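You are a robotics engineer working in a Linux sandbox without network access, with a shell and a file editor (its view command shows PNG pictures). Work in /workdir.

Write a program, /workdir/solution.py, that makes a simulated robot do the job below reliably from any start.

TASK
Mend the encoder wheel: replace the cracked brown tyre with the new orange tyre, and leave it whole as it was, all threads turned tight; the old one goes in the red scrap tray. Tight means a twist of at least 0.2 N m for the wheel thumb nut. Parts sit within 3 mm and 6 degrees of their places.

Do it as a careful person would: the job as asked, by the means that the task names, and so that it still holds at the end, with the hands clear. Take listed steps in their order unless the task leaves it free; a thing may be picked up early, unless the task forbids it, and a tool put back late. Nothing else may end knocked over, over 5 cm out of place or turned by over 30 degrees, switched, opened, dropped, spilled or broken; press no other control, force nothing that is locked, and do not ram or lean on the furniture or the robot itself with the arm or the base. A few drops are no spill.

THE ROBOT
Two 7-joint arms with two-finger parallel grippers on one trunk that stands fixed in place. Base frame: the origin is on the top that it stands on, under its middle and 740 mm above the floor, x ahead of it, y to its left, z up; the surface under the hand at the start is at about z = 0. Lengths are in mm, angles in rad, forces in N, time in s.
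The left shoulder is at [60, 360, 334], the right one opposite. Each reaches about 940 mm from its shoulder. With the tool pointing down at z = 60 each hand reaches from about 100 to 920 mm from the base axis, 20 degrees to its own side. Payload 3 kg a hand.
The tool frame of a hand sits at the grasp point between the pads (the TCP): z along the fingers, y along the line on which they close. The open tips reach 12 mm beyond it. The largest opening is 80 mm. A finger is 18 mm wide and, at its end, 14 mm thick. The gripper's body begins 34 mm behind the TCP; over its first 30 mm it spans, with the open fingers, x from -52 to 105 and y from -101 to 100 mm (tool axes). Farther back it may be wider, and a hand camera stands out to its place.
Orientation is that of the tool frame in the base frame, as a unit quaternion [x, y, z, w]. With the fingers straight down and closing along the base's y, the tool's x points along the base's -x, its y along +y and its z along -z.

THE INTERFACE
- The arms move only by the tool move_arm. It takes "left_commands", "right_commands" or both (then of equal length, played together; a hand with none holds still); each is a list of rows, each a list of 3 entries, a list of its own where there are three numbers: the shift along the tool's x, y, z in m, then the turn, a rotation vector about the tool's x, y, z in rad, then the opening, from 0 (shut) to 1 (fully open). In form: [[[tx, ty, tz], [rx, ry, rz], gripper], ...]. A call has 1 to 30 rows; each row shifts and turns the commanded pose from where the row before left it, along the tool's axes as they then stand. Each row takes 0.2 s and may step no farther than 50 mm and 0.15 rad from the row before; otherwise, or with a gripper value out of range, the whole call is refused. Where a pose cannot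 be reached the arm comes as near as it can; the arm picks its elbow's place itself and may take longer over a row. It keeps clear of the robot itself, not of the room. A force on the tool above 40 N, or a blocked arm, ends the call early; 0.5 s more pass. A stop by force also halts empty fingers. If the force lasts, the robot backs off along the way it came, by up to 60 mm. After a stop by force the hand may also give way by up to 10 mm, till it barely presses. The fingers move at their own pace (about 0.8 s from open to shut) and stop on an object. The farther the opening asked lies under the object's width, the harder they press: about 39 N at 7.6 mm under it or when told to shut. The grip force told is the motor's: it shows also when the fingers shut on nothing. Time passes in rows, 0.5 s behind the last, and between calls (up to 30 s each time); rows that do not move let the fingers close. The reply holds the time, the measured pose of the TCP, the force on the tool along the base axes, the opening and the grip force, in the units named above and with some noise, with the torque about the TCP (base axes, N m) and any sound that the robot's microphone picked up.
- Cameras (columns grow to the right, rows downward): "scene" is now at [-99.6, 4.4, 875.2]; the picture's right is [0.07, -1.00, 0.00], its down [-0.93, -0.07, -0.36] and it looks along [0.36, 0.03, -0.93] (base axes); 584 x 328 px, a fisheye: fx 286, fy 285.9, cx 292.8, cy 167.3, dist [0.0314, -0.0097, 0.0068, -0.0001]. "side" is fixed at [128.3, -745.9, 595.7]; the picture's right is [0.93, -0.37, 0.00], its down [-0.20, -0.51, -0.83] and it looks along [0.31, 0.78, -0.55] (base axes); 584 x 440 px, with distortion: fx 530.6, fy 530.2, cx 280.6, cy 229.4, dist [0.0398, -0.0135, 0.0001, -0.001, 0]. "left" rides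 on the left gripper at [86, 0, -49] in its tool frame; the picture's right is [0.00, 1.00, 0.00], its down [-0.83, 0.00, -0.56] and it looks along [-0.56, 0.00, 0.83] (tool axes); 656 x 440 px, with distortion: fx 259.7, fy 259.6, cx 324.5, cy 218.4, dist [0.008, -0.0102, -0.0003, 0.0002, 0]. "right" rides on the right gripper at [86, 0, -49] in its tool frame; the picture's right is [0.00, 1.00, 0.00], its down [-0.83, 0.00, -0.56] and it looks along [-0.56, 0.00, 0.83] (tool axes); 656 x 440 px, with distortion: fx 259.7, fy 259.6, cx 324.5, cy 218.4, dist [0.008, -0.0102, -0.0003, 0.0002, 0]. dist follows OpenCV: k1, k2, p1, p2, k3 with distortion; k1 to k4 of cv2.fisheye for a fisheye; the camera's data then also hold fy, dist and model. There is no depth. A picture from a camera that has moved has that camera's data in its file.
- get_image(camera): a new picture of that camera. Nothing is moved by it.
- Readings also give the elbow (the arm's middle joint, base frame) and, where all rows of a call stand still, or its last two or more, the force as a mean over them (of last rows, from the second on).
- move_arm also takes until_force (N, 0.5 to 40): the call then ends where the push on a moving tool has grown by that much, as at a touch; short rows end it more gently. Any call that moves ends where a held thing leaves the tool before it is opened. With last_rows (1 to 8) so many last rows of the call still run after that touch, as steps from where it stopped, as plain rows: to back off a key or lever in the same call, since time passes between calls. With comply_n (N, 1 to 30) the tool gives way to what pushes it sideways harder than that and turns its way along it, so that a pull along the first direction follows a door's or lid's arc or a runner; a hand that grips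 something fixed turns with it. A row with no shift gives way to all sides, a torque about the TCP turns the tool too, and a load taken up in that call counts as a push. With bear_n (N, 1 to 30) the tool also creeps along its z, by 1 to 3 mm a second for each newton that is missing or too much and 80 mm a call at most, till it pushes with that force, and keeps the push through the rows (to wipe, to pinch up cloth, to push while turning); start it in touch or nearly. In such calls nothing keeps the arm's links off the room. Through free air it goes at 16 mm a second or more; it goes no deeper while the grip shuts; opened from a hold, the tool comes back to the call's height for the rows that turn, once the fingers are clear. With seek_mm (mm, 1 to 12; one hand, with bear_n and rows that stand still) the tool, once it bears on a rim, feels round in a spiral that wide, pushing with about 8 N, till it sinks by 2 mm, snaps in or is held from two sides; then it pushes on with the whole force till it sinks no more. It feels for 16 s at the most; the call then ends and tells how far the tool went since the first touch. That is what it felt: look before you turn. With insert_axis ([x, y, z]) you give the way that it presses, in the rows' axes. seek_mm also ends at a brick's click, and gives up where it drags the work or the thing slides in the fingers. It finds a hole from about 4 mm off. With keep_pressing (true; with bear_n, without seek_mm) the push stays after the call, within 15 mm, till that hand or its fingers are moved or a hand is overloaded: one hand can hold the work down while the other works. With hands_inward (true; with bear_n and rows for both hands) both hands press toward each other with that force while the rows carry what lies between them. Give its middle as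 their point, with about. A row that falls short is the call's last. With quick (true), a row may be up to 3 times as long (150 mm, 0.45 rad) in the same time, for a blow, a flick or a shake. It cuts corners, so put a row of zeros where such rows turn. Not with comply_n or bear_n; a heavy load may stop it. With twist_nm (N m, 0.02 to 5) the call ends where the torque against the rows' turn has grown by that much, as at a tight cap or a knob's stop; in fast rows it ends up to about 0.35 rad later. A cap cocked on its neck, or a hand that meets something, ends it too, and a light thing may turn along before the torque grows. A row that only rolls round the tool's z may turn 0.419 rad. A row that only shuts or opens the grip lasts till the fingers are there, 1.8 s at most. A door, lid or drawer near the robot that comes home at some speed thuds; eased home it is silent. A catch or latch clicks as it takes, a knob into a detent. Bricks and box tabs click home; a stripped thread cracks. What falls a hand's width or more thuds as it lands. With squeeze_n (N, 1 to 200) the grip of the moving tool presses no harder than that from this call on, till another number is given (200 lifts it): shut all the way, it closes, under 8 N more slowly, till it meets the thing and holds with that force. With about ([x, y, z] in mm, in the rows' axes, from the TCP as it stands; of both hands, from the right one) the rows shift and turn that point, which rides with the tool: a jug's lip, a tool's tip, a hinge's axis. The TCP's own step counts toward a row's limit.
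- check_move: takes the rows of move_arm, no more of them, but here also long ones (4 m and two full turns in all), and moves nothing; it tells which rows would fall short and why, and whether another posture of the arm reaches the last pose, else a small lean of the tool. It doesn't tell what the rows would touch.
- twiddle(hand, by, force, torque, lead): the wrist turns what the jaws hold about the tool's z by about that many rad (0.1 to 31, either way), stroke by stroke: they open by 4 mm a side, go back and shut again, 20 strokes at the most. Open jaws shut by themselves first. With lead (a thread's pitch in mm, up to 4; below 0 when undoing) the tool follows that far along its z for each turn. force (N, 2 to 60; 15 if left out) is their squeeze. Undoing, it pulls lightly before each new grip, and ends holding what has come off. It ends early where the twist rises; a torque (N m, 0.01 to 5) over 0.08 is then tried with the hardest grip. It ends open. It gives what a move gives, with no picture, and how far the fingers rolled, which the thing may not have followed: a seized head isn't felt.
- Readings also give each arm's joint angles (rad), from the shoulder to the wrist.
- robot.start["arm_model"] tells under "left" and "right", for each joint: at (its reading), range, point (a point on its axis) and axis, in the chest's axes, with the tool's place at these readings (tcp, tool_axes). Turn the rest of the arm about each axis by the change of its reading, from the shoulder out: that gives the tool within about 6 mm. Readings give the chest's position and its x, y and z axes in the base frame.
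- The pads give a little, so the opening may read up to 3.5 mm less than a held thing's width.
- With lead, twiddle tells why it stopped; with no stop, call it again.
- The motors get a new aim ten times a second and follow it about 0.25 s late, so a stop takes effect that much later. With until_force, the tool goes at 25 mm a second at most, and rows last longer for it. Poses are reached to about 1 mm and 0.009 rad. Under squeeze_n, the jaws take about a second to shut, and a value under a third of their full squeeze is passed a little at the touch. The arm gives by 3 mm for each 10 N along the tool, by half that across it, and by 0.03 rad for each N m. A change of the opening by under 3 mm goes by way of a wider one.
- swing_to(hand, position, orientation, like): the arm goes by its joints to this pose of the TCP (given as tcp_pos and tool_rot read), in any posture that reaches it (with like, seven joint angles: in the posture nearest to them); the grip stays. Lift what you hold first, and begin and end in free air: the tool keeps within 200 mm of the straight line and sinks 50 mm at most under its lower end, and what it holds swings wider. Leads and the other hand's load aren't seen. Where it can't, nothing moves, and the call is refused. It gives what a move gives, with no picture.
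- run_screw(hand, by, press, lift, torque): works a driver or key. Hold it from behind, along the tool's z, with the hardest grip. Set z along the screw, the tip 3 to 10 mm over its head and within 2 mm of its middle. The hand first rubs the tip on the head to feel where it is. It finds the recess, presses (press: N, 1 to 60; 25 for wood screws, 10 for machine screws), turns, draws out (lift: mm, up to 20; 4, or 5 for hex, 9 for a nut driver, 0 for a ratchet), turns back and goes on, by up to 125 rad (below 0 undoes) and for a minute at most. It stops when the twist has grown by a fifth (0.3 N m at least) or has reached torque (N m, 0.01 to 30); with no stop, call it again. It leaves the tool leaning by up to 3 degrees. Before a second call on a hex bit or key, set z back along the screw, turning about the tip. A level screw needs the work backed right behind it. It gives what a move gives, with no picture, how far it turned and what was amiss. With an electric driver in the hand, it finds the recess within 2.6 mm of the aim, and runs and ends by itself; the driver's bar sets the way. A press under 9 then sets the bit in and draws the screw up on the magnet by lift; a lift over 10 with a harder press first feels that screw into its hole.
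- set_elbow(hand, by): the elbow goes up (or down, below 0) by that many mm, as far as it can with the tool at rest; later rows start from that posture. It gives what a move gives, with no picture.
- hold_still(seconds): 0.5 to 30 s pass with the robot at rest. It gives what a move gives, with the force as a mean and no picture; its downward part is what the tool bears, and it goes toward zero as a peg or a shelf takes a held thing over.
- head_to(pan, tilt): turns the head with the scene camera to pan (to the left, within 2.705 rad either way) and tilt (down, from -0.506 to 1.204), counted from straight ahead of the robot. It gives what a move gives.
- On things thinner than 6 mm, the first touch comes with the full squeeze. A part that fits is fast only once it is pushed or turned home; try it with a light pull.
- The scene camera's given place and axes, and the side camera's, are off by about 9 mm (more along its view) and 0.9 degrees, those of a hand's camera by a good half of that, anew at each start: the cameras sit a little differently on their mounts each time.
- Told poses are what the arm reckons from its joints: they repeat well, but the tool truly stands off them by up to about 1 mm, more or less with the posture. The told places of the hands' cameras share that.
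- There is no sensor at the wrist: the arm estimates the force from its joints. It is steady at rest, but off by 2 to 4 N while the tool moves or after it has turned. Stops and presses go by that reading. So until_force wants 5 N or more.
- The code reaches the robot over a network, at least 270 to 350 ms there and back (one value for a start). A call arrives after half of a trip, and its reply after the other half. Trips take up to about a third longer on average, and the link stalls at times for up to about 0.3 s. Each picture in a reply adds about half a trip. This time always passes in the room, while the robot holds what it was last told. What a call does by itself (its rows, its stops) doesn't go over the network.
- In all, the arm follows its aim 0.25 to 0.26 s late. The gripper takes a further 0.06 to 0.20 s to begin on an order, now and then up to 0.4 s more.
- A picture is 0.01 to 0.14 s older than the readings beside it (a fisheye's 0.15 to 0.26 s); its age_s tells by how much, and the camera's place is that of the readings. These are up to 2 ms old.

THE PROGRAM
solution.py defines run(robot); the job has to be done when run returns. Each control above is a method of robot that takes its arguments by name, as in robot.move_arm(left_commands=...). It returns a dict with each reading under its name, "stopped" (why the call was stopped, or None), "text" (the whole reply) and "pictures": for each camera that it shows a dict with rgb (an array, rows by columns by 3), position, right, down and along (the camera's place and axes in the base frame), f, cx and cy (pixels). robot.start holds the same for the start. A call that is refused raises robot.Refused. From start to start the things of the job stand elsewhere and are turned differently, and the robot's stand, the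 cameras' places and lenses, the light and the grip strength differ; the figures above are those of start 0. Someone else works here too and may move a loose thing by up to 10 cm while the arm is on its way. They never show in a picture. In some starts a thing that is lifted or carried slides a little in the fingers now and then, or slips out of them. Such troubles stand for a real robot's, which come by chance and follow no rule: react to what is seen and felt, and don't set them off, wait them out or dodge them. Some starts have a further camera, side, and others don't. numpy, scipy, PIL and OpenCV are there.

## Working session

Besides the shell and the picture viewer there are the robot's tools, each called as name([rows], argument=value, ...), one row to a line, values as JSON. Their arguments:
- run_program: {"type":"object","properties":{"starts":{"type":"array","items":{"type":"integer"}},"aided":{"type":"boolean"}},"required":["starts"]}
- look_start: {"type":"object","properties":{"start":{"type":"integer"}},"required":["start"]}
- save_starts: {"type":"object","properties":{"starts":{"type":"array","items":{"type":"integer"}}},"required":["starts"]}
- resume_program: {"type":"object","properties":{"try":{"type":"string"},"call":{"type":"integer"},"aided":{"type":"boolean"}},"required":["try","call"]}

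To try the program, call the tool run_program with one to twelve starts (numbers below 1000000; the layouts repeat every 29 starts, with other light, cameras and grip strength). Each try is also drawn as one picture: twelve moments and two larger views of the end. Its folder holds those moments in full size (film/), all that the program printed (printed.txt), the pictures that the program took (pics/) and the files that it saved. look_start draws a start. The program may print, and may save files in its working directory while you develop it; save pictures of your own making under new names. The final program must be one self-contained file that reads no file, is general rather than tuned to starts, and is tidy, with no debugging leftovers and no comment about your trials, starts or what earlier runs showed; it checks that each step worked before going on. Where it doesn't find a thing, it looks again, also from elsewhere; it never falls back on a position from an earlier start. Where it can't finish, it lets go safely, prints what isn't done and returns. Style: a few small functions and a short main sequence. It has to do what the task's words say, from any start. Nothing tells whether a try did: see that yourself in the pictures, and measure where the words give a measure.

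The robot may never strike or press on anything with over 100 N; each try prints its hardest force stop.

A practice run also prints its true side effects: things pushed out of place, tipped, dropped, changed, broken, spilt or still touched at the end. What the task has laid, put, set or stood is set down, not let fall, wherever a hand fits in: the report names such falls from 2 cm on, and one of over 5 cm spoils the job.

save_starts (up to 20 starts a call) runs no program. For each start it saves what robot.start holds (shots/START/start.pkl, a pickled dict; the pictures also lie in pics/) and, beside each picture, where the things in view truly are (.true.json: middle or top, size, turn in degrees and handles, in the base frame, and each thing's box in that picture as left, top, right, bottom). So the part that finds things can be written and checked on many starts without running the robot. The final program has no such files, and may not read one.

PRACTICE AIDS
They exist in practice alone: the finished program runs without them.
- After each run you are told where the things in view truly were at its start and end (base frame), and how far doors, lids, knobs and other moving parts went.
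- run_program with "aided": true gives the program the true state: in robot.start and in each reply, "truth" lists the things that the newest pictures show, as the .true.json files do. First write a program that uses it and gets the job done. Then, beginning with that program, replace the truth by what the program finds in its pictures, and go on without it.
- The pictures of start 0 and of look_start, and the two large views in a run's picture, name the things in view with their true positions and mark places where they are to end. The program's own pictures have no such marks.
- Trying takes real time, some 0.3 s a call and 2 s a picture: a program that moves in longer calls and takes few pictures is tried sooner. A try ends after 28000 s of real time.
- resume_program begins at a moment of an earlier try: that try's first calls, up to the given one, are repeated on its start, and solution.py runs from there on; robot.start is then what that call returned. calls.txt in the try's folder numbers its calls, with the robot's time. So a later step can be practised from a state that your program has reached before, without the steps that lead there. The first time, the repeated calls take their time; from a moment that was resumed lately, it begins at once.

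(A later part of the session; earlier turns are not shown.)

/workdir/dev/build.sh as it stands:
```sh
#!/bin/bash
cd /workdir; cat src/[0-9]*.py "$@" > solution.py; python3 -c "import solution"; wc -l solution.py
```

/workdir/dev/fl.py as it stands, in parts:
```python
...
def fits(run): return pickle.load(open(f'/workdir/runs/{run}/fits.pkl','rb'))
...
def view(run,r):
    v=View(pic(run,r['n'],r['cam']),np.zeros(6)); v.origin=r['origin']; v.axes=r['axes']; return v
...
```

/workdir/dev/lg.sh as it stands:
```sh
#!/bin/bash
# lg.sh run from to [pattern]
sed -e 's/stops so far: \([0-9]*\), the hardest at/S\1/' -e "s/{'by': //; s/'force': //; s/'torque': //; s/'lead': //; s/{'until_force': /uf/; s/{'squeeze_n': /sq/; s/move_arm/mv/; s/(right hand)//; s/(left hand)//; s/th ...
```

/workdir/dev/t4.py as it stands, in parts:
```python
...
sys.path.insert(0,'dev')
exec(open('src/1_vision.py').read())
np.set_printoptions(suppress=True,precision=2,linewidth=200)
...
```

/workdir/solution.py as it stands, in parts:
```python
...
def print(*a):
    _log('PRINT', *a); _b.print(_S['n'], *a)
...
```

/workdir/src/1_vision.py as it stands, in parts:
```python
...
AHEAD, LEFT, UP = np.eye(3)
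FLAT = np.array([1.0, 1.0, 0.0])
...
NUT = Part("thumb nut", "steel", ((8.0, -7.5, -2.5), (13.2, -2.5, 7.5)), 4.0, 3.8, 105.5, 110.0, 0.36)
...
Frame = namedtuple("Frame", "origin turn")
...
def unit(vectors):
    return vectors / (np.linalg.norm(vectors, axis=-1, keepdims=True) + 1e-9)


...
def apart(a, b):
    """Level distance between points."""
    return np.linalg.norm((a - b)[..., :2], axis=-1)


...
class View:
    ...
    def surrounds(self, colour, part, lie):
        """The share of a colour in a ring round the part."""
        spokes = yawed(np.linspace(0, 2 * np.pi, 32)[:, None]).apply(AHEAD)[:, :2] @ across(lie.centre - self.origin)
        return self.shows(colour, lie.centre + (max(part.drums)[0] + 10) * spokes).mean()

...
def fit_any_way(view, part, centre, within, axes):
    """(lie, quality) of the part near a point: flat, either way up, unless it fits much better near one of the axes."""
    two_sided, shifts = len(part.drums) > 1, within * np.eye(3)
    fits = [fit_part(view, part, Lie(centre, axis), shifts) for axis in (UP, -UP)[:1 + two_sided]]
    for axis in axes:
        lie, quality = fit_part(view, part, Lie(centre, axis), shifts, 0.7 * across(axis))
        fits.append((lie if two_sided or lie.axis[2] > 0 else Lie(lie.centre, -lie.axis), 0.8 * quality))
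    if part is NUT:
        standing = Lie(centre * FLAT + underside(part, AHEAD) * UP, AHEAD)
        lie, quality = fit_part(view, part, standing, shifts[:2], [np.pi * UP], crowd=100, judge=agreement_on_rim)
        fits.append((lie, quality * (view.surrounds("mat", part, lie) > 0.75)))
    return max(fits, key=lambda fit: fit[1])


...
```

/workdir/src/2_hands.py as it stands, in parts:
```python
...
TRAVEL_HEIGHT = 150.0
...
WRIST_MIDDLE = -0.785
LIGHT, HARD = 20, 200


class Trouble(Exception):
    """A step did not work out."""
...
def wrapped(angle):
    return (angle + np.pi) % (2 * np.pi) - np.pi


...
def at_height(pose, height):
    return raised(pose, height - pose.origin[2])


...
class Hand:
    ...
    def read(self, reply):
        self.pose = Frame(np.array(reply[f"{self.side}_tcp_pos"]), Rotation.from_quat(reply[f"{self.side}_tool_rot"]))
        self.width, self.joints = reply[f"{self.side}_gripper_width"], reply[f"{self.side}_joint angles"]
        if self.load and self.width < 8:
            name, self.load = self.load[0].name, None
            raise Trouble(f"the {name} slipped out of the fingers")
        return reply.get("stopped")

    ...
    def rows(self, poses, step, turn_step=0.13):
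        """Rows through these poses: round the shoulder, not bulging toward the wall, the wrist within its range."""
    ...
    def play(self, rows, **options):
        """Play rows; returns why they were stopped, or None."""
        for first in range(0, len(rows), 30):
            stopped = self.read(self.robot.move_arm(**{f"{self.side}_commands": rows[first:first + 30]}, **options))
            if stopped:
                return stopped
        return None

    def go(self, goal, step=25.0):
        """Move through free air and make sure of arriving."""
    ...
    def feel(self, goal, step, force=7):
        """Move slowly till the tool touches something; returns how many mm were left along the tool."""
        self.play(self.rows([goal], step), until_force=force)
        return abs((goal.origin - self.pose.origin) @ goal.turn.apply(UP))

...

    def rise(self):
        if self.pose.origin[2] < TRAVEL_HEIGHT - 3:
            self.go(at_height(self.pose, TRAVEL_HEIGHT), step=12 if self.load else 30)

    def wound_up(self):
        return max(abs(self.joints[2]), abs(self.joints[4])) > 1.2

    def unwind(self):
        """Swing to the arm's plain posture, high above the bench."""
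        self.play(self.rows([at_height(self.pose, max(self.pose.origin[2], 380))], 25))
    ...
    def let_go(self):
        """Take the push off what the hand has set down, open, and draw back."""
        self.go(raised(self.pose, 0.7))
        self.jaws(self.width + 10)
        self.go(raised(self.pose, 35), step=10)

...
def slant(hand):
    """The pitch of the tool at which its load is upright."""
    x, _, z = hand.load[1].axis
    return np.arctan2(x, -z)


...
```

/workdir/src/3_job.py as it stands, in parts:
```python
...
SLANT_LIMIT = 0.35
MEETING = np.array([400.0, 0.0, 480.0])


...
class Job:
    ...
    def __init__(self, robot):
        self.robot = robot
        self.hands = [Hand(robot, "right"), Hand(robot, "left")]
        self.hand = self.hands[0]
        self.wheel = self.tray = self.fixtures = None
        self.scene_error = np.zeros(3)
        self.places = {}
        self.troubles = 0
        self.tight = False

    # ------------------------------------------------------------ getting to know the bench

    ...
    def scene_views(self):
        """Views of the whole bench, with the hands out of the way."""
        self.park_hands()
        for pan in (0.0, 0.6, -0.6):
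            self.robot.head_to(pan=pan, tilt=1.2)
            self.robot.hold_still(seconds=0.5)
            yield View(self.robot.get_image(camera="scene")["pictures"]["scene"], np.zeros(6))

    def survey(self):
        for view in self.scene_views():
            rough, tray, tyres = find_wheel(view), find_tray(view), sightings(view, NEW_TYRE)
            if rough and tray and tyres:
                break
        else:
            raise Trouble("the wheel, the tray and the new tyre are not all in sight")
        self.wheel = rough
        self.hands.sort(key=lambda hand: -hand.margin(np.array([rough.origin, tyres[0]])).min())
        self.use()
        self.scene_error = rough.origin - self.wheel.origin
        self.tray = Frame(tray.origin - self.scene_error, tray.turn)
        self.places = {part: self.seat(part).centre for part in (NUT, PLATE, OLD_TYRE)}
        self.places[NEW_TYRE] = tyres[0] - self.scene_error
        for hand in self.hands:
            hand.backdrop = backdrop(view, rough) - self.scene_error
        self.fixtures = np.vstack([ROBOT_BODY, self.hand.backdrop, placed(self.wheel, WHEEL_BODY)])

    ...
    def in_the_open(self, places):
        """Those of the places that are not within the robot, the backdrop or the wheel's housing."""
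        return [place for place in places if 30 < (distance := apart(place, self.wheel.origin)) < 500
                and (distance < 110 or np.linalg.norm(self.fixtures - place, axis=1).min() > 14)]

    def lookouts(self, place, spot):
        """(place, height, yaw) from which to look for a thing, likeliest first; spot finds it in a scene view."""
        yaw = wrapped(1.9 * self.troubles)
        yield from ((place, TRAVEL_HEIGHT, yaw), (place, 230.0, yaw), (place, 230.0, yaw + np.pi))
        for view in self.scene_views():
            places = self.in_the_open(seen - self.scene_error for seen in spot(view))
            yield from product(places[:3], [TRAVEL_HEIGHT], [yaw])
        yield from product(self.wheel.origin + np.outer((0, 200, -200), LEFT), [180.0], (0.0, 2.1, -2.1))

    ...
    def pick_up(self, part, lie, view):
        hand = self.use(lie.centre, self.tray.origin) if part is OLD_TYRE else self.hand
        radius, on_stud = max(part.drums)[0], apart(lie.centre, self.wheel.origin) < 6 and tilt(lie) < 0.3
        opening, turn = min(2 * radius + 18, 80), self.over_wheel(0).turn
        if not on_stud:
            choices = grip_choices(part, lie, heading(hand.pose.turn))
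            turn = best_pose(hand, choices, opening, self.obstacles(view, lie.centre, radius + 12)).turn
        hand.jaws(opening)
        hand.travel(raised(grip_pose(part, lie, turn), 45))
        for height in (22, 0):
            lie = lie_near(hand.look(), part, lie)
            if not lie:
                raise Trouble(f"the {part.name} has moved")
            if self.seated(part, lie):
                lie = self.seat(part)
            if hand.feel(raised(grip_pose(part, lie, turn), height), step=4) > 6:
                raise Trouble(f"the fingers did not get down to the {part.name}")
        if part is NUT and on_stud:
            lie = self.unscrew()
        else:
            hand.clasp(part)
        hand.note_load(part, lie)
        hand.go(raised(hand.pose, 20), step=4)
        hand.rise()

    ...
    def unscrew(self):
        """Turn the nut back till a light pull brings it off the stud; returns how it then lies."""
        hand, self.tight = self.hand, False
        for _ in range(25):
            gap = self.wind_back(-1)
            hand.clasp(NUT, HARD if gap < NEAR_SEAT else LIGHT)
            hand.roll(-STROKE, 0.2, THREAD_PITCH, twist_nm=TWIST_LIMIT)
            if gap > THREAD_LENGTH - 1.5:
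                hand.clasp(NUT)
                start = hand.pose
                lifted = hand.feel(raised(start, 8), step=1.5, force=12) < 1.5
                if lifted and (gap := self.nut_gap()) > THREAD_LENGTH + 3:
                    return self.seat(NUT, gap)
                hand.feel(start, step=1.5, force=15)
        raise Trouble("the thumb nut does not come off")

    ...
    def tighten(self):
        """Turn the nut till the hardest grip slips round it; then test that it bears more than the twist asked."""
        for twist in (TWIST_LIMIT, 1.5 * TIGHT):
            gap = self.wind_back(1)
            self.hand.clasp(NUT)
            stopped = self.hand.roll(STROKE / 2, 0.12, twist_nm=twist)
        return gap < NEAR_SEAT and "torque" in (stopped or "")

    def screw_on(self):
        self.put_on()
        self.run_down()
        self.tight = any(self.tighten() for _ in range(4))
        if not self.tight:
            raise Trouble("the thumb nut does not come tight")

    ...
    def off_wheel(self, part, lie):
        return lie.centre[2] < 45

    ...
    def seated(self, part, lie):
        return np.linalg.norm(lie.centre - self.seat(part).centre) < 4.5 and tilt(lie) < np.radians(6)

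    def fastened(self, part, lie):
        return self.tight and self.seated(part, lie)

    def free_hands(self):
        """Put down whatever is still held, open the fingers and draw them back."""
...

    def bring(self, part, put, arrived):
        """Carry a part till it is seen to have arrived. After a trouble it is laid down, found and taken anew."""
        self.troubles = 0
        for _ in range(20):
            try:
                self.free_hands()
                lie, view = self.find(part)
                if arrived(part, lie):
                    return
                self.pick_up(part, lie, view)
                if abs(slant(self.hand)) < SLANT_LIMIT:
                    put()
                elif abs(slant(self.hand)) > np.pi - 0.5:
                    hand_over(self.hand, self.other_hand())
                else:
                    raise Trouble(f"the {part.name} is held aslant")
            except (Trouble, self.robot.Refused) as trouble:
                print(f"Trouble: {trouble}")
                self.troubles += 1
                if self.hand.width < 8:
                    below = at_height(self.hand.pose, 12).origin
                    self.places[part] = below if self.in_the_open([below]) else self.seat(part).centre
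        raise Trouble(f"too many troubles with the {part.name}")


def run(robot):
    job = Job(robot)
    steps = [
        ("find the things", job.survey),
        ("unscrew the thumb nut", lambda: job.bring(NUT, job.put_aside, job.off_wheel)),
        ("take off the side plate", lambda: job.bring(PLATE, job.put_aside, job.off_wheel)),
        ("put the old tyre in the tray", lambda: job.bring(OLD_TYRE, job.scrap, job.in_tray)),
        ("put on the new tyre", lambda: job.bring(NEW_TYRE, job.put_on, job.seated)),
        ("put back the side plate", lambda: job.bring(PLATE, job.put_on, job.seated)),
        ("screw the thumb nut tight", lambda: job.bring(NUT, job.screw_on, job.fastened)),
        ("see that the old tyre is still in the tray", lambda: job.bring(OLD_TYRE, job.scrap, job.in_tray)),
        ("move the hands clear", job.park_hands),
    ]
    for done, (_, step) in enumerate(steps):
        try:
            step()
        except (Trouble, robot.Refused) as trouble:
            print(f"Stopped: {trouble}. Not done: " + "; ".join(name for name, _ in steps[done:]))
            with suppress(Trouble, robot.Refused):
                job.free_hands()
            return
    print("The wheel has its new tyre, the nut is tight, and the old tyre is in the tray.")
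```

```bash
cd /workdir; cp -r src old/src_050; python3 - <<'EOF'
import re
def sub(f,a,b):
    s=open(f).read(); assert s.count(a)==1,(f,a,s.count(a)); open(f,'w').write(s.replace(a,b))
sub('src/1_vision.py','''        fits.append((lie, quality * (view.surrounds("mat", part, lie) > 0.75)))
''','''        if lie.axis @ axes[0] > 0.9 or view.surrounds("mat", part, lie) > 0.75:
            fits.append((lie, quality))
''')
sub('src/2_hands.py','''LIGHT, HARD = 20, 200
''','''LIGHT, HARD = 20, 200
MEETING = np.array([400.0, 0.0, 480.0])
''')
sub('src/3_job.py','''MEETING = np.array([400.0, 0.0, 480.0])
''','')
sub('src/2_hands.py','''    def rise(self):
        if self.pose.origin[2] < TRAVEL_HEIGHT - 3:
            self.go(at_height(self.pose, TRAVEL_HEIGHT), step=12 if self.load else 30)
''','''    def rise(self):
        """Go straight up; where the robot itself is in the way, go on slantwise toward the open bench."""
        for aside in np.outer((0, 15, 25), unit((MEETING - self.pose.origin) * FLAT)):
            if self.pose.origin[2] > TRAVEL_HEIGHT - 5:
                return
            goal = at_height(Frame(self.pose.origin + aside, self.pose.turn), TRAVEL_HEIGHT)
            if stopped := self.play(self.rows([goal], 12 if self.load else 30)):
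                raise Trouble(f"the {self.side} hand did not get up: {stopped}")
''')
sub('src/3_job.py','''        for view in self.scene_views():
            places = self.in_the_open(seen - self.scene_error for seen in spot(view))
            yield from product(places[:3], [TRAVEL_HEIGHT], [yaw])
        yield from product(self.wheel.origin + np.outer((0, 200, -200), LEFT), [180.0], (0.0, 2.1, -2.1))
''','''        for view, side in zip(self.scene_views(), sides):
            places = self.in_the_open(seen - self.scene_error for seen in spot(view))
            yield from product(places[:3], [TRAVEL_HEIGHT], [yaw + side])
        yield from product(self.wheel.origin + np.outer((0, 200, -200), LEFT), [180.0], sides)
''')
sub('src/3_job.py','''        yaw = wrapped(1.9 * self.troubles)
''','''        yaw, sides = wrapped(1.9 * self.troubles), (0.0, 2.1, -2.1)
''')
sub('src/3_job.py','apart(lie.centre, self.wheel.origin) < 6 and tilt','apart(lie.centre, self.wheel.origin) < 9 and tilt')
sub('src/3_job.py','''        return self.tight and self.seated(part, lie)
''','''        return self.tight and not self.off_wheel(part, lie)
''')
sub('src/3_job.py','''    def bring(self, part, put, arrived):
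''','''    def give_up(self):
        """Put down what is held, on a free spot or else right below the hand."""
        with suppress(Trouble, self.robot.Refused):
            self.free_hands()
        for hand in self.hands:
            with suppress(Trouble, self.robot.Refused):
                if hand.load:
                    hand.feel(at_height(hand.pose, 10), step=3)
                    hand.let_go()

    def bring(self, part, put, arrived):
''')
sub('src/3_job.py','''            with suppress(Trouble, robot.Refused):
                job.free_hands()
            return
''','''            return job.give_up()
''')
EOF
cat dev/onrim.py; cat dev/drops.py; dev/build.sh dev/debug.py dev/onrim.py
```

```text
# ================= development: stand the nut on its rim =================
_bring0 = Job.bring
_O = {'n': 0}
def _br0(self, part, *a):
    _bring0(self, part, *a)
    _O['n'] += 1
    if _O['n'] == 1:
        rng = np.random.default_rng(int(self.robot.start['pictures']['scene']['rgb'].sum()))
        lie, view = self.find(NUT); hand = self.hand
        if tilt(lie) > 0.3: return
        around = self.obstacles(view, lie.centre, 25)
        try:
            pose = best_pose(hand, [(rng.uniform(0, 5), grip_pose(NUT, Lie(lie.centre * FLAT + 8 * UP, UP), pointing_down(y, -0.6))) for y in YAWS], 44, around)
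            hand.jaws(44); hand.travel(raised(pose, 45)); lie = lie_near(hand.look(), NUT, lie); lie = Lie(lie.centre * FLAT + 8 * UP, UP)
            pose = grip_pose(NUT, lie, pose.turn); hand.feel(pose, 4); hand.clasp(NUT); hand.note_load(NUT, lie); hand.rise()
            goal = best_pose(hand, [(rng.uniform(0, 5), Frame(lie.centre * FLAT + 13.5 * UP - pointing_down(y, 0.95).apply(hand.load[1].centre), pointing_down(y, 0.95))) for y in YAWS], 36, around)
            hand.travel(raised(goal, 20)); hand.feel(raised(goal, -2), 1); hand.let_go()
            print('STOOD', goal.origin.round())
        except Trouble as t: print('HARNESS', t)
        _bring0(self, part, *a)
Job.bring = _br0
_find = Job.find
def _fi(self, part):
    lie, view = _find(self, part)
    t = [t for t in view.picture['_truth'] if t['name'] == _N[part.name]]
    if part is NUT: print('FOUND', lie.centre.round(), lie.axis.round(2), 'TRUE', t and (t[0]['centre'], t[0]['tilt']))
    return lie, view
Job.find = _fi


# ================= development: forced drops =================
_play = Hand.play
_D = {'left': None, 'count': {}, 'rng': None, 'step': 0}
_note = Job.pick_up
def _pick(self, part, *a):
    _D['left'] = None
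    _note(self, part, *a)
    if _D['rng'] is None: _D['rng'] = np.random.default_rng(int(self.robot.start['pictures']['scene']['rgb'].sum()))
    key = _D['step']
    if not _D['count'].get(key):
        _D['count'][key] = 1
        if _D['rng'].random() < DROP_P: _D['left'] = int(_D['rng'].integers(0, 22 if key != 1 else 45))
Job.pick_up = _pick
_bring = Job.bring
def _br(self, *a):
    _D['step'] += 1; return _bring(self, *a)
Job.bring = _br
def _pl(self, rows, **o):
    if self.load and _D['left'] is not None and not o:
        if len(rows) > _D['left']:
            k, _D['left'] = _D['left'], None
            w = (self.width + 6) / 80
            rows = rows[:k] + [[r[0], r[1], w] for r in (rows[k:] + [[[0, 0, 0], [0, 0, 0]]] * 3)[:3]] + [[[0, 0, 0], [0, 0, 0], w]] * 2
            _play(self, rows)
            print('DROP', self.load[0].name, self.pose.origin.round())
            return _play(self, [[[0, 0, 0], [0, 0, 0], 0]])
        _D['left'] -= len(rows)
    return _play(self, rows, **o)
Hand.play = _pl
_find = Job.find
def _fi(self, part):
    lie, view = _find(self, part)
    t = [t for t in view.picture['_truth'] if t['name'] == _N[part.name]]
    _log('FOUND', part.name, lie.centre.round(), 'tilt %.0f' % np.degrees(tilt(lie)), 'TRUE', t and (t[0]['centre'], t[0]['tilt']))
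    return lie, view
Job.find = _fi
DROP_P = 1.0
1270 solution.py
```

```bash
cd /workdir; python3 - <<'EOF'
def sub(f,a,b):
    s=open(f).read(); assert s.count(a)==1,(f,a,s.count(a)); open(f,'w').write(s.replace(a,b))
f='src/3_job.py'
sub(f,'''        self.tight = False

''','''
''')
sub(f,'hand, self.tight = self.hand, False','hand = self.hand')
sub(f,'''        self.tight = any(self.tighten() for _ in range(4))
        if not self.tight:
''','''        if not any(self.tighten() for _ in range(4)):
''')
sub(f,'''    def fastened(self, part, lie):
        return self.tight and not self.off_wheel(part, lie)

''','')
sub(f,'''    def bring(self, part, put, arrived):
        """Carry a part till it is seen to have arrived. After a trouble it is laid down, found and taken anew."""
''','''    def bring(self, part, put, arrived=None):
        """Carry a part till it is seen to have arrived; without that test, put itself makes sure of it.

        After a trouble the part is laid down, found and taken anew.
        """
''')
sub(f,'''                if arrived(part, lie):
                    return
                self.pick_up(part, lie, view)
                if abs(slant(self.hand)) < SLANT_LIMIT:
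                    put()
''','''                if arrived and arrived(part, lie):
                    return
                self.pick_up(part, lie, view)
                if abs(slant(self.hand)) < SLANT_LIMIT:
                    put()
                    if not arrived:
                        return
''')
sub(f,'job.bring(NUT, job.screw_on, job.fastened)','job.bring(NUT, job.screw_on)')
EOF
grep -n "tight" src/3_job.py; dev/build.sh dev/debug.py dev/onrim.py
```

```text
311:    def tighten(self):
322:        if not any(self.tighten() for _ in range(4)):
323:            raise Trouble("the thumb nut does not come tight")
398:        ("screw the thumb nut tight", lambda: job.bring(NUT, job.screw_on)),
408:    print("The wheel has its new tyre, the nut is tight, and the old tyre is in the tray.")
1270 solution.py
```

run_program(starts=[7,10,0], aided=true)

```text
start 7: the program ran to its end; ended at 1021 s after 542 calls; force stops 0; side effects: none; picture: runs/051_start7/film.png
truly, at the start (base frame, mm): new orange tyre middle [138.0, 184.0, 8.0], turned -109.0 degrees; blue side plate middle [270.0, -50.0, 91.0], turned -90.0 degrees; wheel thumb nut middle [270.0, -50.0, 105.0], turned -90.0 degrees; cracked brown tyre middle [270.0, -50.0, 76.0], turned -90.0 degrees; scrap top [320.0, -285.0, 4.0], turned -90.0 degrees; leaflet middle [540.0, -28.0, 133.0], turned -86.0 degrees; smooth black tyre middle [385.0, 150.0, 8.0], turned -90.0 degrees; core tube middle [365.0, -565.0, 26.0], turned -90.0 degrees; plunger needle middle [295.0, -560.0, 29.0], turned -90.0 degrees; red scrap tray middle [320.0, -285.0, 14.0], turned -90.0 degrees; core tube middle [361.0, -625.0, 26.0], turned -90.0 degrees
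truly, at the end (base frame, mm): new orange tyre middle [270.0, -50.0, 76.0], turned 145.0 degrees; blue side plate middle [269.0, -50.0, 91.0], turned -138.0 degrees; wheel thumb nut middle [270.0, -50.0, 105.0], turned -102.0 degrees; cracked brown tyre middle [319.0, -286.0, 12.0], turned -90.0 degrees; scrap top [320.0, -285.0, 4.0], turned -90.0 degrees
38 FOUND [269. -51. 107.] [0. 0. 1.] TRUE ([270.0, -50.0, 105.0], 0)
132 FOUND [288.  92.  11.] [0. 0. 1.] TRUE ([290.0, 92.0, 8.0], 0)
134 FOUND [288.  92.  11.] [0. 0. 1.] TRUE ([290.0, 92.0, 8.0], 0)
157 STOOD [281.  95.  13.]
189 FOUND [286.  95.  13.] [ 0.97 -0.26  0.  ] TRUE ([291.0, 95.0, 14.0], 90)
372 FOUND [292.  94.  13.] [-0.97  0.26  0.  ] TRUE ([291.0, 95.0, 14.0], 90)
384 Trouble: the thumb nut is held aslant
408 FOUND [267.  90.  11.] [0. 0. 1.] TRUE ([267.0, 92.0, 8.0], 0)
542 The wheel has its new tyre, the nut is tight, and the old tyre is in the tray.

start 10: the program ran to its end; ended at 1018 s after 528 calls; force stops 0; side effects: none; picture: runs/051_start10/film.png
truly, at the start (base frame, mm): new orange tyre middle [188.0, -20.0, 8.0], turned 154.0 degrees; blue side plate middle [270.0, 0.0, 91.0], turned -90.0 degrees; wheel thumb nut middle [270.0, 0.0, 105.0], turned -90.0 degrees; cracked brown tyre middle [270.0, 0.0, 76.0], turned -90.0 degrees; scrap top [320.0, -235.0, 4.0], turned -90.0 degrees; leaflet middle [576.0, 88.0, 133.0], turned -91.0 degrees; smooth black tyre middle [385.0, 200.0, 8.0], turned -90.0 degrees; red scrap tray middle [320.0, -235.0, 14.0], turned -90.0 degrees; core tube middle [365.0, -515.0, 26.0], turned -90.0 degrees
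truly, at the end (base frame, mm): new orange tyre middle [270.0, 0.0, 76.0], turned 153.0 degrees; blue side plate middle [270.0, 0.0, 91.0], turned -107.0 degrees; wheel thumb nut middle [270.0, 0.0, 105.0], turned -38.0 degrees; cracked brown tyre middle [319.0, -235.0, 12.0], turned -90.0 degrees; scrap top [320.0, -235.0, 4.0], turned -90.0 degrees
33 FOUND [268.  -1. 107.] [0. 0. 1.] TRUE ([270.0, 0.0, 105.0], 0)
130 FOUND [291. 144.  12.] [0. 0. 1.] TRUE ([293.0, 145.0, 8.0], 0)
132 FOUND [291. 144.  12.] [0. 0. 1.] TRUE ([293.0, 145.0, 8.0], 0)
151 STOOD [301. 149.  14.]
157 FOUND [292. 143.  13.] [0.65 0.76 0.  ] TRUE ([293.0, 143.0, 14.0], 90)
287 FOUND [293. 142.  13.] [0.69 0.72 0.  ] TRUE ([293.0, 143.0, 14.0], 90)
299 Trouble: the thumb nut is held aslant
323 FOUND [ 214. -137.    0.] [0. 0. 1.] TRUE ([215.0, -137.0, 8.0], 180)
399 FOUND [286. 142.  12.] [0. 0. 1.] TRUE ([284.0, 143.0, 8.0], 0)
528 The wheel has its new tyre, the nut is tight, and the old tyre is in the tray.

start 0: the program ran to its end; ended at 910 s after 482 calls; force stops 0; side effects: none; picture: runs/051_start0/film.png
truly, at the start (base frame, mm): new orange tyre middle [249.0, 197.0, 8.0], turned 84.0 degrees; blue side plate middle [270.0, -50.0, 91.0], turned -90.0 degrees; wheel thumb nut middle [270.0, -50.0, 105.0], turned -90.0 degrees; cracked brown tyre middle [270.0, -50.0, 76.0], turned -90.0 degrees; scrap top [320.0, -285.0, 4.0], turned -90.0 degrees; leaflet middle [532.0, -114.0, 133.0], turned -84.0 degrees; red scrap tray middle [320.0, -285.0, 14.0], turned -90.0 degrees; smooth black tyre middle [385.0, 150.0, 8.0], turned -90.0 degrees; core tube middle [365.0, -565.0, 26.0], turned -90.0 degrees; core tube middle [361.0, -625.0, 26.0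], turned -90.0 degrees; needle holder middle [295.0, -605.0, 14.0], turned -90.0 degrees
truly, at the end (base frame, mm): new orange tyre middle [270.0, -50.0, 76.0], turned 82.0 degrees; blue side plate middle [270.0, -50.0, 91.0], turned -92.0 degrees; wheel thumb nut middle [270.0, -50.0, 105.0], turned 174.0 degrees; cracked brown tyre middle [318.0, -286.0, 12.0], turned -90.0 degrees; scrap top [320.0, -285.0, 4.0], turned -90.0 degrees
33 FOUND [270. -50. 107.] [0. 0. 1.] TRUE ([270.0, -50.0, 105.0], 0)
125 FOUND [247.  93.  11.] [0. 0. 1.] TRUE ([248.0, 93.0, 8.0], 0)
127 FOUND [247.  93.  12.] [0. 0. 1.] TRUE ([248.0, 93.0, 8.0], 0)
136 HARNESS the thumb nut slipped out of the fingers
149 FOUND [237.  51.  12.] [ 0.  0. -1.] TRUE ([239.0, 51.0, 8.0], 180)
324 FOUND [237.  51.  13.] [ 0.  0. -1.] TRUE ([239.0, 51.0, 8.0], 180)
336 Trouble: the thumb nut slipped out of the fingers
346 FOUND [251.  88.  11.] [0. 0. 1.] TRUE ([250.0, 89.0, 8.0], 0)
482 The wheel has its new tyre, the nut is tight, and the old tyre is in the tray.
```

```bash
cd /workdir; grep -n "pick_up new tyre" runs/051_start7/log.txt; n=$(grep "pick_up new tyre" runs/051_start7/log.txt | head -1 | cut -d' ' -f1); W=170 dev/lg.sh 051_start7 $n $((n+18)) 'mv|PRINT|POSE|check'; echo; W=170 dev/lg.sh 051_start0 324 338 'mv|PRINT|POSE|check'; grep -E "leant|blocked|passed its" runs/051_*/log.txt | cut -c1-250
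```

```text
770:299 573 >>> pick_up new tyre
300 573 POSE pick_up right [139.37 181.82 16.76] yaw 1.83 [-0. 0. -1.] clear 18 strain 0 cpu 0.1
301 576 mv r 1 sq200} [183.8, 178.5, 150] yaw 1.57 [-0. -0.] w 72.9 g 0.0 F [3, 1.4, -1.1] Tz 0.01 j [ 1.1 0.3 0.2 2.2 -0.1 0.7 -0.1]
303 577 mv r 3 [142, 181.3, 149.2] yaw 1.81 [ 0. -0.01] w 72.9 g 0.1 F [2.9, 2, -0.6] Tz -0.13 j [ 1.1 0.3 0.3 2.2 -0.1 0.6 -0.3]
304 578 mv r 1 [142.2, 181.4, 149.4] yaw 1.81 [ 0. -0.] w 72.9 g 0.0 F [3.8, 1.9, -1.1] Tz -0.09 j [ 1.1 0.3 0.3 2.2 -0.1 0.6 -0.3]
305 580 mv r 1 [142.2, 181.4, 149.4] yaw 1.81 [ 0. -0.] w 72.9 g 0.1 F [4.1, 2.2, -1.2] Tz -0.1 j [ 1.1 0.3 0.3 2.2 -0.1 0.6 -0.3]
306 582 mv r 4 [138.3, 182.6, 62.2] yaw 1.83 [-0. 0.] w 72.9 g 0.2 F [3.2, 1.5, 0.3] Tz -0.09 j [ 1.3 0.5 0.1 2.2 -0.1 0.5 -0.3]
308 584 mv r 7 uf7} [139.3, 182.2, 37.2] yaw 1.83 [-0. 0.] w 72.9 g 0.0 F [-0.1, -0.2, -0.8] Tz 0.01 j [ 1.3 0.5 0.1 2.2 -0.1 0.4 -0.3]
310 587 mv r 6 uf7} [138.4, 181.6, 14.6] yaw 1.83 [0.01 0. ] w 72.9 g 0.1 F [1.7, -1.6, 1.2] Tz 0.01 j [ 1.4 0.6 0.1 2.2 -0.1 0.4 -0.3]
311 589 mv r 1 sq200} [138.7, 181.6, 15] yaw 1.83 [0. 0.] w 55.0 g 46.9 F [1.3, -1.5, 0.9] Tz -0.01 j [ 1.4 0.6 0.1 2.2 -0.1 0.4 -0.3]
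312 591 mv r 6 [139.4, 181.4, 35] yaw 1.83 [0.01 0. ] w 55.0 g 46.8 F [0.6, -1.6, -0.6] Tz -0.07 j [ 1.3 0.5 0.1 2.2 -0.1 0.4 -0.3]
313 595 mv r 10 [139.1, 181.8, 114.9] yaw 1.83 [0.01 0. ] w 55.0 g 47.1 F [0.2, -0.3, -0.3] Tz 0.04 j [ 0.5 0.5 0.9 2.2 -0.7 0.7 0.1]
314 596 mv r 4 [151.7, 173.3, 149.8] yaw 1.83 [0.01 0. ] w 55.0 g 46.7 F [0.7, -1, -1.8] Tz 0.0 j [ 0.4 0.4 1. 2.2 -0.6 0.7 -0. ]
316 600 mv r 15 [269.3, -50.4, 150.8] yaw -0.00 [-0. -0.01] w 55.0 g 47.3 F [-2.1, -2.5, -0.3] Tz -0.08 j [ 0.2 -0.2 0.9 2.8 0.3 0.5 0.7]

324 582 PRINT FOUND [237. 51. 13.] [ 0. 0. -1.] TRUE ([239, 51, 8], 180)
325 582 POSE pick_up right [236.88 50.69 15.71] yaw 1.56 [-0. -0.78 -0.62] clear 7 strain 0 cpu 0.1
326 586 mv r 1 sq200} [238.1, 50.7, 150] yaw -0.01 [0.01 0. ] w 44.0 g 0.1 F [0.2, -1.4, 0.9] Tz 0.19 j [ 0.7 0. 0.4 2.6 -0. 0.5 1.2]
328 592 mv r 20 [236.6, 51.9, 150.2] yaw 1.57 [-0.01 -0.78] w 44.0 g 0.0 F [2.5, -1.4, 2] Tz 0.13 j [ 0.8 0.6 0.5 1.9 -0.4 1.7 -0. ]
329 593 mv r 4 [237, 50.6, 60.8] yaw 1.56 [-0. -0.79] w 44.0 g 0.0 F [1.2, -2.7, 1.2] Tz 0.13 j [ 0.9 0.7 0.4 1.9 -0.5 1.6 0. ]
331 597 mv r 6 uf7} [238.9, 49.9, 37.8] yaw 1.56 [-0. -0.78] w 44.0 g 0.1 F [0.7, 1.5, -0.4] Tz -0.14 j [ 0.9 0.8 0.4 1.8 -0.5 1.5 0. ]
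333 600 mv r 6 uf7} [239.8, 51.1, 15.7] yaw 1.56 [-0. -0.78] w 44.0 g 0.1 F [-1.6, 0.3, 0.9] Tz 0.18 j [ 0.9 0.8 0.4 1.8 -0.5 1.5 0. ]
334 602 mv r 1 sq200} [240.2, 51.1, 15.9] yaw 1.56 [-0.01 -0.78] w 25.5 g 38.7 F [-1.7, -0.3, 2] Tz 0.27 j [ 0.9 0.8 0.4 1.8 -0.5 1.5 0. ]
335 605 mv r 6 [240.1, 51.4, 36.1] yaw 1.56 [-0.01 -0.78] w 25.5 g 38.8 F [-1.6, -0.5, 0.1] Tz -0.02 j [ 0.9 0.8 0.4 1.8 -0.5 1.5 0. ]
336 608 mv r 10 [240, 50.9, 139.2] yaw 1.56 [-0.01 -0.78] w 0.0 g 29.9 F [-0.3, -0.6, 0.5] Tz 0.07 j [ 0.8 0.6 0.5 1.9 -0.4 1.7 -0. ] stopped in row 10 : the held thing l
336 608 PRINT Trouble: the thumb nut slipped out of the fingers
337 609 mv r 1 sq200} [240, 50.8, 138.8] yaw 1.56 [-0.01 -0.78] w 42.3 g 0.1 F [-0.4, -0.7, 0.8] Tz 0.07 j [ 0.8 0.6 0.5 1.9 -0.4 1.7 -0. ]
338 610 mv r 1 [239.4, 50.2, 150.2] yaw 1.56 [-0.01 -0.78] w 42.3 g 0.1 F [-0.7, -0.9, 1.1] Tz 0.1 j [ 0.8 0.6 0.5 1.9 -0.4 1.7 -0.1]
```

```bash
cd /workdir; dev/build.sh; cp solution.py dev/final_052.py; python3 -m pyflakes solution.py 2>&1 | head; awk 'length>120' solution.py | wc -l; grep -nE "open\(|pickle|truth|TODO|print\(" solution.py; grep -n "#" solution.py; python3 - <<'EOF'
import numpy as np
rng=np.random.default_rng(52)
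lay=list(rng.permutation(29))+list(rng.permutation(29))[:7]
n=[int(rng.integers(400,34000))*29+int(l) for l in lay]
for i in range(3): print(n[12*i:12*i+12],[x%29 for x in n[12*i:12*i+12]])
EOF
```

```text
1168 solution.py
python3.13: No module named pyflakes
0
889:    def in_the_open(self, places):
899:            places = self.in_the_open(seen - self.scene_error for seen in spot(view))
915:            places = [self.seat(part, 8).centre, place, *self.in_the_open(sightings(view, part))[:5]]
1141:                print(f"Trouble: {trouble}")
1145:                    self.places[part] = below if self.in_the_open([below]) else self.seat(part).centre
1166:            print(f"Stopped: {trouble}. Not done: " + "; ".join(name for name, _ in steps[done:]))
1168:    print("The wheel has its new tyre, the nut is tight, and the old tyre is in the tray.")
20:# drums: (radius, bottom, top) from the part's middle; the last drum is the one to grip.
21:# grip: height of the TCP over that drum's middle. seat: height of the part's middle on the wheel.
22:# entry: height of the hub or stud that its bore goes over. least: quality of fit that counts as seen.
81:# ---------------------------------------------------------------- pictures
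162:# ---------------------------------------------------------------- finding things
450:# ---------------------------------------------------------------- the hands
655:# ---------------------------------------------------------------- choosing poses
763:# ---------------------------------------------------------------- the steps
819:    # ------------------------------------------------------------ getting to know the bench
887:    # ------------------------------------------------------------ finding loose things
939:    # ------------------------------------------------------------ taking and putting
1027:    # ------------------------------------------------------------ the thumb nut
1085:    # ------------------------------------------------------------ bringing a part to its place
[179178, 193700, 153389, 379904, 270437, 548442, 949770, 880085, 482865, 83551, 459592, 339955] [16, 9, 8, 4, 12, 23, 20, 22, 15, 2, 0, 17]
[639743, 201730, 380940, 155546, 636245, 431248, 970933, 543432, 530681, 971673, 359012, 645812] [3, 6, 25, 19, 14, 18, 13, 1, 10, 28, 21, 11]
[519155, 749416, 503938, 402689, 296097, 93765, 197245, 551985, 705929, 624550, 495869, 808796] [26, 27, 5, 24, 7, 8, 16, 28, 11, 6, 27, 15]
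```

run_program(starts=[179178,193700,153389,379904,270437,548442,949770,880085,482865,83551,459592,339955])

```text
start 179178: the program ran to its end; ended at 850 s after 465 calls; force stops 0; side effects: none; picture: runs/052_start179178/film.png
truly, at the start (base frame, mm): new orange tyre middle [229.0, 274.0, 8.0], turned 115.0 degrees; blue side plate middle [270.0, 50.0, 91.0], turned -90.0 degrees; wheel thumb nut middle [270.0, 50.0, 105.0], turned -90.0 degrees; cracked brown tyre middle [270.0, 50.0, 76.0], turned -90.0 degrees; scrap top [320.0, -185.0, 4.0], turned -90.0 degrees; leaflet middle [579.0, -32.0, 133.0], turned -92.0 degrees; red scrap tray middle [320.0, -185.0, 14.0], turned -90.0 degrees; smooth black tyre middle [385.0, 250.0, 8.0], turned -90.0 degrees
truly, at the end (base frame, mm): new orange tyre middle [270.0, 50.0, 76.0], turned -41.0 degrees; blue side plate middle [270.0, 50.0, 91.0], turned -93.0 degrees; wheel thumb nut middle [270.0, 50.0, 105.0], turned -141.0 degrees; cracked brown tyre middle [318.0, -185.0, 12.0], turned -90.0 degrees; scrap top [320.0, -185.0, 4.0], turned -90.0 degrees
Trouble: the new tyre does not go on
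The wheel has its new tyre, the nut is tight, and the old tyre is in the tray.

start 193700: the program ran to its end; ended at 811 s after 426 calls; force stops 0; side effects: none; picture: runs/052_start193700/film.png
truly, at the start (base frame, mm): new orange tyre middle [225.0, 119.0, 8.0], turned -40.0 degrees; blue side plate middle [270.0, -50.0, 91.0], turned -90.0 degrees; wheel thumb nut middle [270.0, -50.0, 105.0], turned -90.0 degrees; cracked brown tyre middle [270.0, -50.0, 76.0], turned -90.0 degrees; scrap top [320.0, -285.0, 4.0], turned -90.0 degrees; red scrap tray middle [320.0, -285.0, 14.0], turned -90.0 degrees; leaflet middle [559.0, -129.0, 133.0], turned -93.0 degrees; smooth black tyre middle [385.0, 150.0, 8.0], turned -90.0 degrees; core tube middle [365.0, -565.0, 26.0], turned -90.0 degrees; core tube middle [361.0, -625.0, 26.0], turned -90.0 degrees; needle holder middle [295.0, -605.0, 14.0], turned -90.0 degrees
truly, at the end (base frame, mm): new orange tyre middle [270.0, -49.0, 76.0], turned -42.0 degrees; blue side plate middle [270.0, -50.0, 91.0], turned -92.0 degrees; wheel thumb nut middle [270.0, -50.0, 105.0], turned -24.0 degrees; cracked brown tyre middle [317.0, -286.0, 12.0], turned -91.0 degrees; scrap top [320.0, -285.0, 4.0], turned -90.0 degrees
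The wheel has its new tyre, the nut is tight, and the old tyre is in the tray.

start 153389: the program ran to its end; ended at 816 s after 432 calls; force stops 0; side effects: none; picture: runs/052_start153389/film.png
truly, at the start (base frame, mm): new orange tyre middle [307.0, 384.0, 8.0], turned -11.0 degrees; blue side plate middle [220.0, 100.0, 91.0], turned -90.0 degrees; wheel thumb nut middle [220.0, 100.0, 105.0], turned -90.0 degrees; cracked brown tyre middle [220.0, 100.0, 76.0], turned -90.0 degrees; scrap top [270.0, -135.0, 4.0], turned -90.0 degrees; leaflet middle [521.0, 19.0, 133.0], turned -92.0 degrees; smooth black tyre middle [335.0, 300.0, 8.0], turned -90.0 degrees
truly, at the end (base frame, mm): new orange tyre middle [220.0, 100.0, 76.0], turned -103.0 degrees; blue side plate middle [220.0, 100.0, 91.0], turned -95.0 degrees; wheel thumb nut middle [220.0, 100.0, 105.0], turned -13.0 degrees; cracked brown tyre middle [269.0, -134.0, 12.0], turned -91.0 degrees; scrap top [270.0, -135.0, 4.0], turned -90.0 degrees
Trouble: the thumb nut has moved
The wheel has its new tyre, the nut is tight, and the old tyre is in the tray.

start 379904: the program ran to its end; ended at 780 s after 451 calls; force stops 0; side effects: none; picture: runs/052_start379904/film.png
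truly, at the start (base frame, mm): new orange tyre middle [159.0, 204.0, 8.0], turned 177.0 degrees; blue side plate middle [270.0, -50.0, 91.0], turned -90.0 degrees; wheel thumb nut middle [270.0, -50.0, 105.0], turned -90.0 degrees; cracked brown tyre middle [270.0, -50.0, 76.0], turned -90.0 degrees; scrap top [320.0, -285.0, 4.0], turned -90.0 degrees; leaflet middle [576.0, 23.0, 133.0], turned -91.0 degrees; red scrap tray middle [320.0, -285.0, 14.0], turned -90.0 degrees; smooth black tyre middle [385.0, 150.0, 8.0], turned -90.0 degrees; core tube middle [365.0, -565.0, 26.0], turned -90.0 degrees; core tube middle [361.0, -625.0, 26.0], turned -90.0 degrees; plunger needle middle [295.0, -605.0, 29.0], turned -90.0 degrees
truly, at the end (base frame, mm): new orange tyre middle [270.0, -50.0, 76.0], turned 86.0 degrees; blue side plate middle [270.0, -49.0, 91.0], turned -93.0 degrees; wheel thumb nut middle [270.0, -50.0, 105.0], turned 100.0 degrees; cracked brown tyre middle [320.0, -285.0, 12.0], turned -89.0 degrees; scrap top [320.0, -285.0, 4.0], turned -90.0 degrees
The wheel has its new tyre, the nut is tight, and the old tyre is in the tray.

start 270437: the program ran to its end; ended at 909 s after 489 calls; force stops 0; side effects: none; picture: runs/052_start270437/film.png
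truly, at the start (base frame, mm): new orange tyre middle [313.0, -77.0, 8.0], turned 122.0 degrees; blue side plate middle [220.0, 0.0, 91.0], turned -90.0 degrees; wheel thumb nut middle [220.0, 0.0, 105.0], turned -90.0 degrees; cracked brown tyre middle [220.0, 0.0, 76.0], turned -90.0 degrees; scrap top [270.0, -235.0, 4.0], turned -90.0 degrees; leaflet middle [500.0, -58.0, 133.0], turned -89.0 degrees; core tube middle [315.0, -515.0, 26.0], turned -90.0 degrees; plunger needle middle [245.0, -510.0, 29.0], turned -90.0 degrees; red scrap tray middle [270.0, -235.0, 14.0], turned -90.0 degrees; plunger needle middle [245.0, -555.0, 29.0], turned -90.0 degrees; core tube middle [311.0, -575.0, 26.0], turned -90.0 degrees; smooth black tyre middle [335.0, 200.0, 8.0], turned -90.0 degrees; needle holder middle [245.0, -555.0, 14.0], turned -90.0 degrees; plunger needle middle [245.0, -600.0, 29.0], turned -90.0 degrees; small blue seal middle [172.0, -495.0, 4.0], turned -90.0 degrees; core tube middle [315.0, -635.0, 26.0], turned -90.0 degrees
truly, at the end (base frame, mm): new orange tyre middle [220.0, 0.0, 76.0], turned -15.0 degrees; blue side plate middle [220.0, 0.0, 91.0], turned 144.0 degrees; wheel thumb nut middle [220.0, 0.0, 105.0], turned -40.0 degrees; cracked brown tyre middle [270.0, -234.0, 12.0], turned -82.0 degrees; scrap top [270.0, -235.0, 4.0], turned -90.0 degrees
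Trouble: the side plate slipped out of the fingers
Trouble: the thumb nut slipped out of the fingers
Trouble: the thumb nut slipped out of the fingers
The wheel has its new tyre, the nut is tight, and the old tyre is in the tray.

start 548442: the program ran to its end; ended at 759 s after 410 calls; force stops 0; side effects: none; picture: runs/052_start548442/film.png
truly, at the start (base frame, mm): new orange tyre middle [109.0, 97.0, 8.0], turned 89.0 degrees; blue side plate middle [270.0, 50.0, 91.0], turned -90.0 degrees; wheel thumb nut middle [270.0, 50.0, 105.0], turned -90.0 degrees; cracked brown tyre middle [270.0, 50.0, 76.0], turned -90.0 degrees; scrap top [320.0, -185.0, 4.0], turned -90.0 degrees; leaflet middle [571.0, -9.0, 133.0], turned -94.0 degrees; smooth black tyre middle [385.0, 250.0, 8.0], turned -90.0 degrees
truly, at the end (base frame, mm): new orange tyre middle [270.0, 50.0, 76.0], turned -138.0 degrees; blue side plate middle [269.0, 50.0, 91.0], turned -83.0 degrees; wheel thumb nut middle [270.0, 50.0, 105.0], turned 173.0 degrees; cracked brown tyre middle [317.0, -185.0, 12.0], turned -98.0 degrees; scrap top [320.0, -185.0, 4.0], turned -90.0 degrees
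Trouble: the side plate slipped out of the fingers
The wheel has its new tyre, the nut is tight, and the old tyre is in the tray.

start 949770: the program ran to its end; ended at 877 s after 452 calls; force stops 0; side effects: none; picture: runs/052_start949770/film.png
truly, at the start (base frame, mm): new orange tyre middle [149.0, 135.0, 8.0], turned 106.0 degrees; blue side plate middle [270.0, 0.0, 91.0], turned -90.0 degrees; wheel thumb nut middle [270.0, 0.0, 105.0], turned -90.0 degrees; cracked brown tyre middle [270.0, 0.0, 76.0], turned -90.0 degrees; scrap top [320.0, -235.0, 4.0], turned -90.0 degrees; leaflet middle [561.0, -14.0, 133.0], turned -96.0 degrees; smooth black tyre middle [385.0, 200.0, 8.0], turned -90.0 degrees; red scrap tray middle [320.0, -235.0, 14.0], turned -90.0 degrees; core tube middle [365.0, -515.0, 26.0], turned -90.0 degrees
truly, at the end (base frame, mm): new orange tyre middle [270.0, 0.0, 76.0], turned -31.0 degrees; blue side plate middle [270.0, 0.0, 91.0], turned 131.0 degrees; wheel thumb nut middle [270.0, 0.0, 105.0], turned 158.0 degrees; cracked brown tyre middle [318.0, -236.0, 12.0], turned -90.0 degrees; scrap top [321.0, -235.0, 4.0], turned -90.0 degrees
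Trouble: the fingers did not get down to the side plate
The wheel has its new tyre, the nut is tight, and the old tyre is in the tray.

start 880085: the program ran to its end; ended at 706 s after 390 calls; force stops 0; side effects: none; picture: runs/052_start880085/film.png
truly, at the start (base frame, mm): new orange tyre middle [117.0, 114.0, 8.0], turned 58.0 degrees; blue side plate middle [270.0, 50.0, 91.0], turned -90.0 degrees; wheel thumb nut middle [270.0, 50.0, 105.0], turned -90.0 degrees; cracked brown tyre middle [270.0, 50.0, 76.0], turned -90.0 degrees; scrap top [320.0, -185.0, 4.0], turned -90.0 degrees; leaflet middle [505.0, -13.0, 133.0], turned -90.0 degrees; smooth black tyre middle [385.0, 250.0, 8.0], turned -90.0 degrees
truly, at the end (base frame, mm): new orange tyre middle [270.0, 50.0, 76.0], turned 162.0 degrees; blue side plate middle [269.0, 50.0, 91.0], turned -77.0 degrees; wheel thumb nut middle [270.0, 50.0, 105.0], turned -21.0 degrees; cracked brown tyre middle [320.0, -185.0, 12.0], turned -90.0 degrees; scrap top [320.0, -185.0, 4.0], turned -90.0 degrees
The wheel has its new tyre, the nut is tight, and the old tyre is in the tray.

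start 482865: the program ran to its end; ended at 779 s after 421 calls; force stops 0; side effects: none; picture: runs/052_start482865/film.png
truly, at the start (base frame, mm): new orange tyre middle [116.0, 125.0, 8.0], turned -54.0 degrees; blue side plate middle [270.0, 50.0, 91.0], turned -90.0 degrees; wheel thumb nut middle [270.0, 50.0, 105.0], turned -90.0 degrees; cracked brown tyre middle [270.0, 50.0, 76.0], turned -90.0 degrees; scrap top [320.0, -185.0, 4.0], turned -90.0 degrees; leaflet middle [562.0, 18.0, 133.0], turned -96.0 degrees; smooth black tyre middle [385.0, 250.0, 8.0], turned -90.0 degrees
truly, at the end (base frame, mm): new orange tyre middle [270.0, 50.0, 76.0], turned -145.0 degrees; blue side plate middle [270.0, 50.0, 91.0], turned 163.0 degrees; wheel thumb nut middle [270.0, 50.0, 105.0], turned 20.0 degrees; cracked brown tyre middle [318.0, -186.0, 12.0], turned -90.0 degrees; scrap top [320.0, -185.0, 4.0], turned -90.0 degrees
The wheel has its new tyre, the nut is tight, and the old tyre is in the tray.

start 83551: the program ran to its end; ended at 753 s after 402 calls; force stops 0; side effects: none; picture: runs/052_start83551/film.png
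truly, at the start (base frame, mm): new orange tyre middle [336.0, 208.0, 8.0], turned 110.0 degrees; blue side plate middle [220.0, 150.0, 91.0], turned -90.0 degrees; wheel thumb nut middle [220.0, 150.0, 105.0], turned -90.0 degrees; cracked brown tyre middle [220.0, 150.0, 76.0], turned -90.0 degrees; scrap top [270.0, -85.0, 4.0], turned -90.0 degrees; smooth black tyre middle [335.0, 350.0, 8.0], turned -90.0 degrees; leaflet middle [520.0, 253.0, 133.0], turned -88.0 degrees
truly, at the end (base frame, mm): new orange tyre middle [220.0, 150.0, 76.0], turned -116.0 degrees; blue side plate middle [220.0, 150.0, 91.0], turned -138.0 degrees; wheel thumb nut middle [220.0, 150.0, 105.0], turned -51.0 degrees; cracked brown tyre middle [268.0, -86.0, 12.0], turned -90.0 degrees; scrap top [270.0, -85.0, 4.0], turned -90.0 degrees
Trouble: the side plate slipped out of the fingers
The wheel has its new tyre, the nut is tight, and the old tyre is in the tray.

start 459592: the program ran to its end; ended at 791 s after 427 calls; force stops 0; side effects: none; picture: runs/052_start459592/film.png
truly, at the start (base frame, mm): new orange tyre middle [249.0, 197.0, 8.0], turned 84.0 degrees; blue side plate middle [270.0, -50.0, 91.0], turned -90.0 degrees; wheel thumb nut middle [270.0, -50.0, 105.0], turned -90.0 degrees; cracked brown tyre middle [270.0, -50.0, 76.0], turned -90.0 degrees; scrap top [320.0, -285.0, 4.0], turned -90.0 degrees; leaflet middle [532.0, -114.0, 133.0], turned -84.0 degrees; smooth black tyre middle [385.0, 150.0, 8.0], turned -90.0 degrees; red scrap tray middle [320.0, -285.0, 14.0], turned -90.0 degrees; core tube middle [365.0, -565.0, 26.0], turned -90.0 degrees
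truly, at the end (base frame, mm): new orange tyre middle [271.0, -50.0, 76.0], turned 82.0 degrees; blue side plate middle [270.0, -49.0, 91.0], turned -93.0 degrees; wheel thumb nut middle [270.0, -50.0, 105.0], turned -13.0 degrees; cracked brown tyre middle [319.0, -285.0, 12.0], turned -90.0 degrees; scrap top [320.0, -285.0, 4.0], turned -90.0 degrees
The wheel has its new tyre, the nut is tight, and the old tyre is in the tray.

start 339955: the program ran to its end; ended at 978 s after 541 calls; force stops 0; side effects: none; picture: runs/052_start339955/film.png
truly, at the start (base frame, mm): new orange tyre middle [135.0, 250.0, 8.0], turned -122.0 degrees; blue side plate middle [270.0, -50.0, 91.0], turned -90.0 degrees; wheel thumb nut middle [270.0, -50.0, 105.0], turned -90.0 degrees; cracked brown tyre middle [270.0, -50.0, 76.0], turned -90.0 degrees; scrap top [320.0, -285.0, 4.0], turned -90.0 degrees; leaflet middle [573.0, 20.0, 133.0], turned -93.0 degrees; smooth black tyre middle [385.0, 150.0, 8.0], turned -90.0 degrees; red scrap tray middle [320.0, -285.0, 14.0], turned -90.0 degrees
truly, at the end (base frame, mm): new orange tyre middle [270.0, -50.0, 76.0], turned -79.0 degrees; blue side plate middle [270.0, -50.0, 91.0], turned -107.0 degrees; wheel thumb nut middle [270.0, -50.0, 105.0], turned 145.0 degrees; cracked brown tyre middle [318.0, -286.0, 12.0], turned -90.0 degrees; scrap top [320.0, -285.0, 4.0], turned -90.0 degrees
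Trouble: the fingers did not get down to the new tyre
Trouble: the new tyre is held aslant
The wheel has its new tyre, the nut is tight, and the old tyre is in the tray.
```

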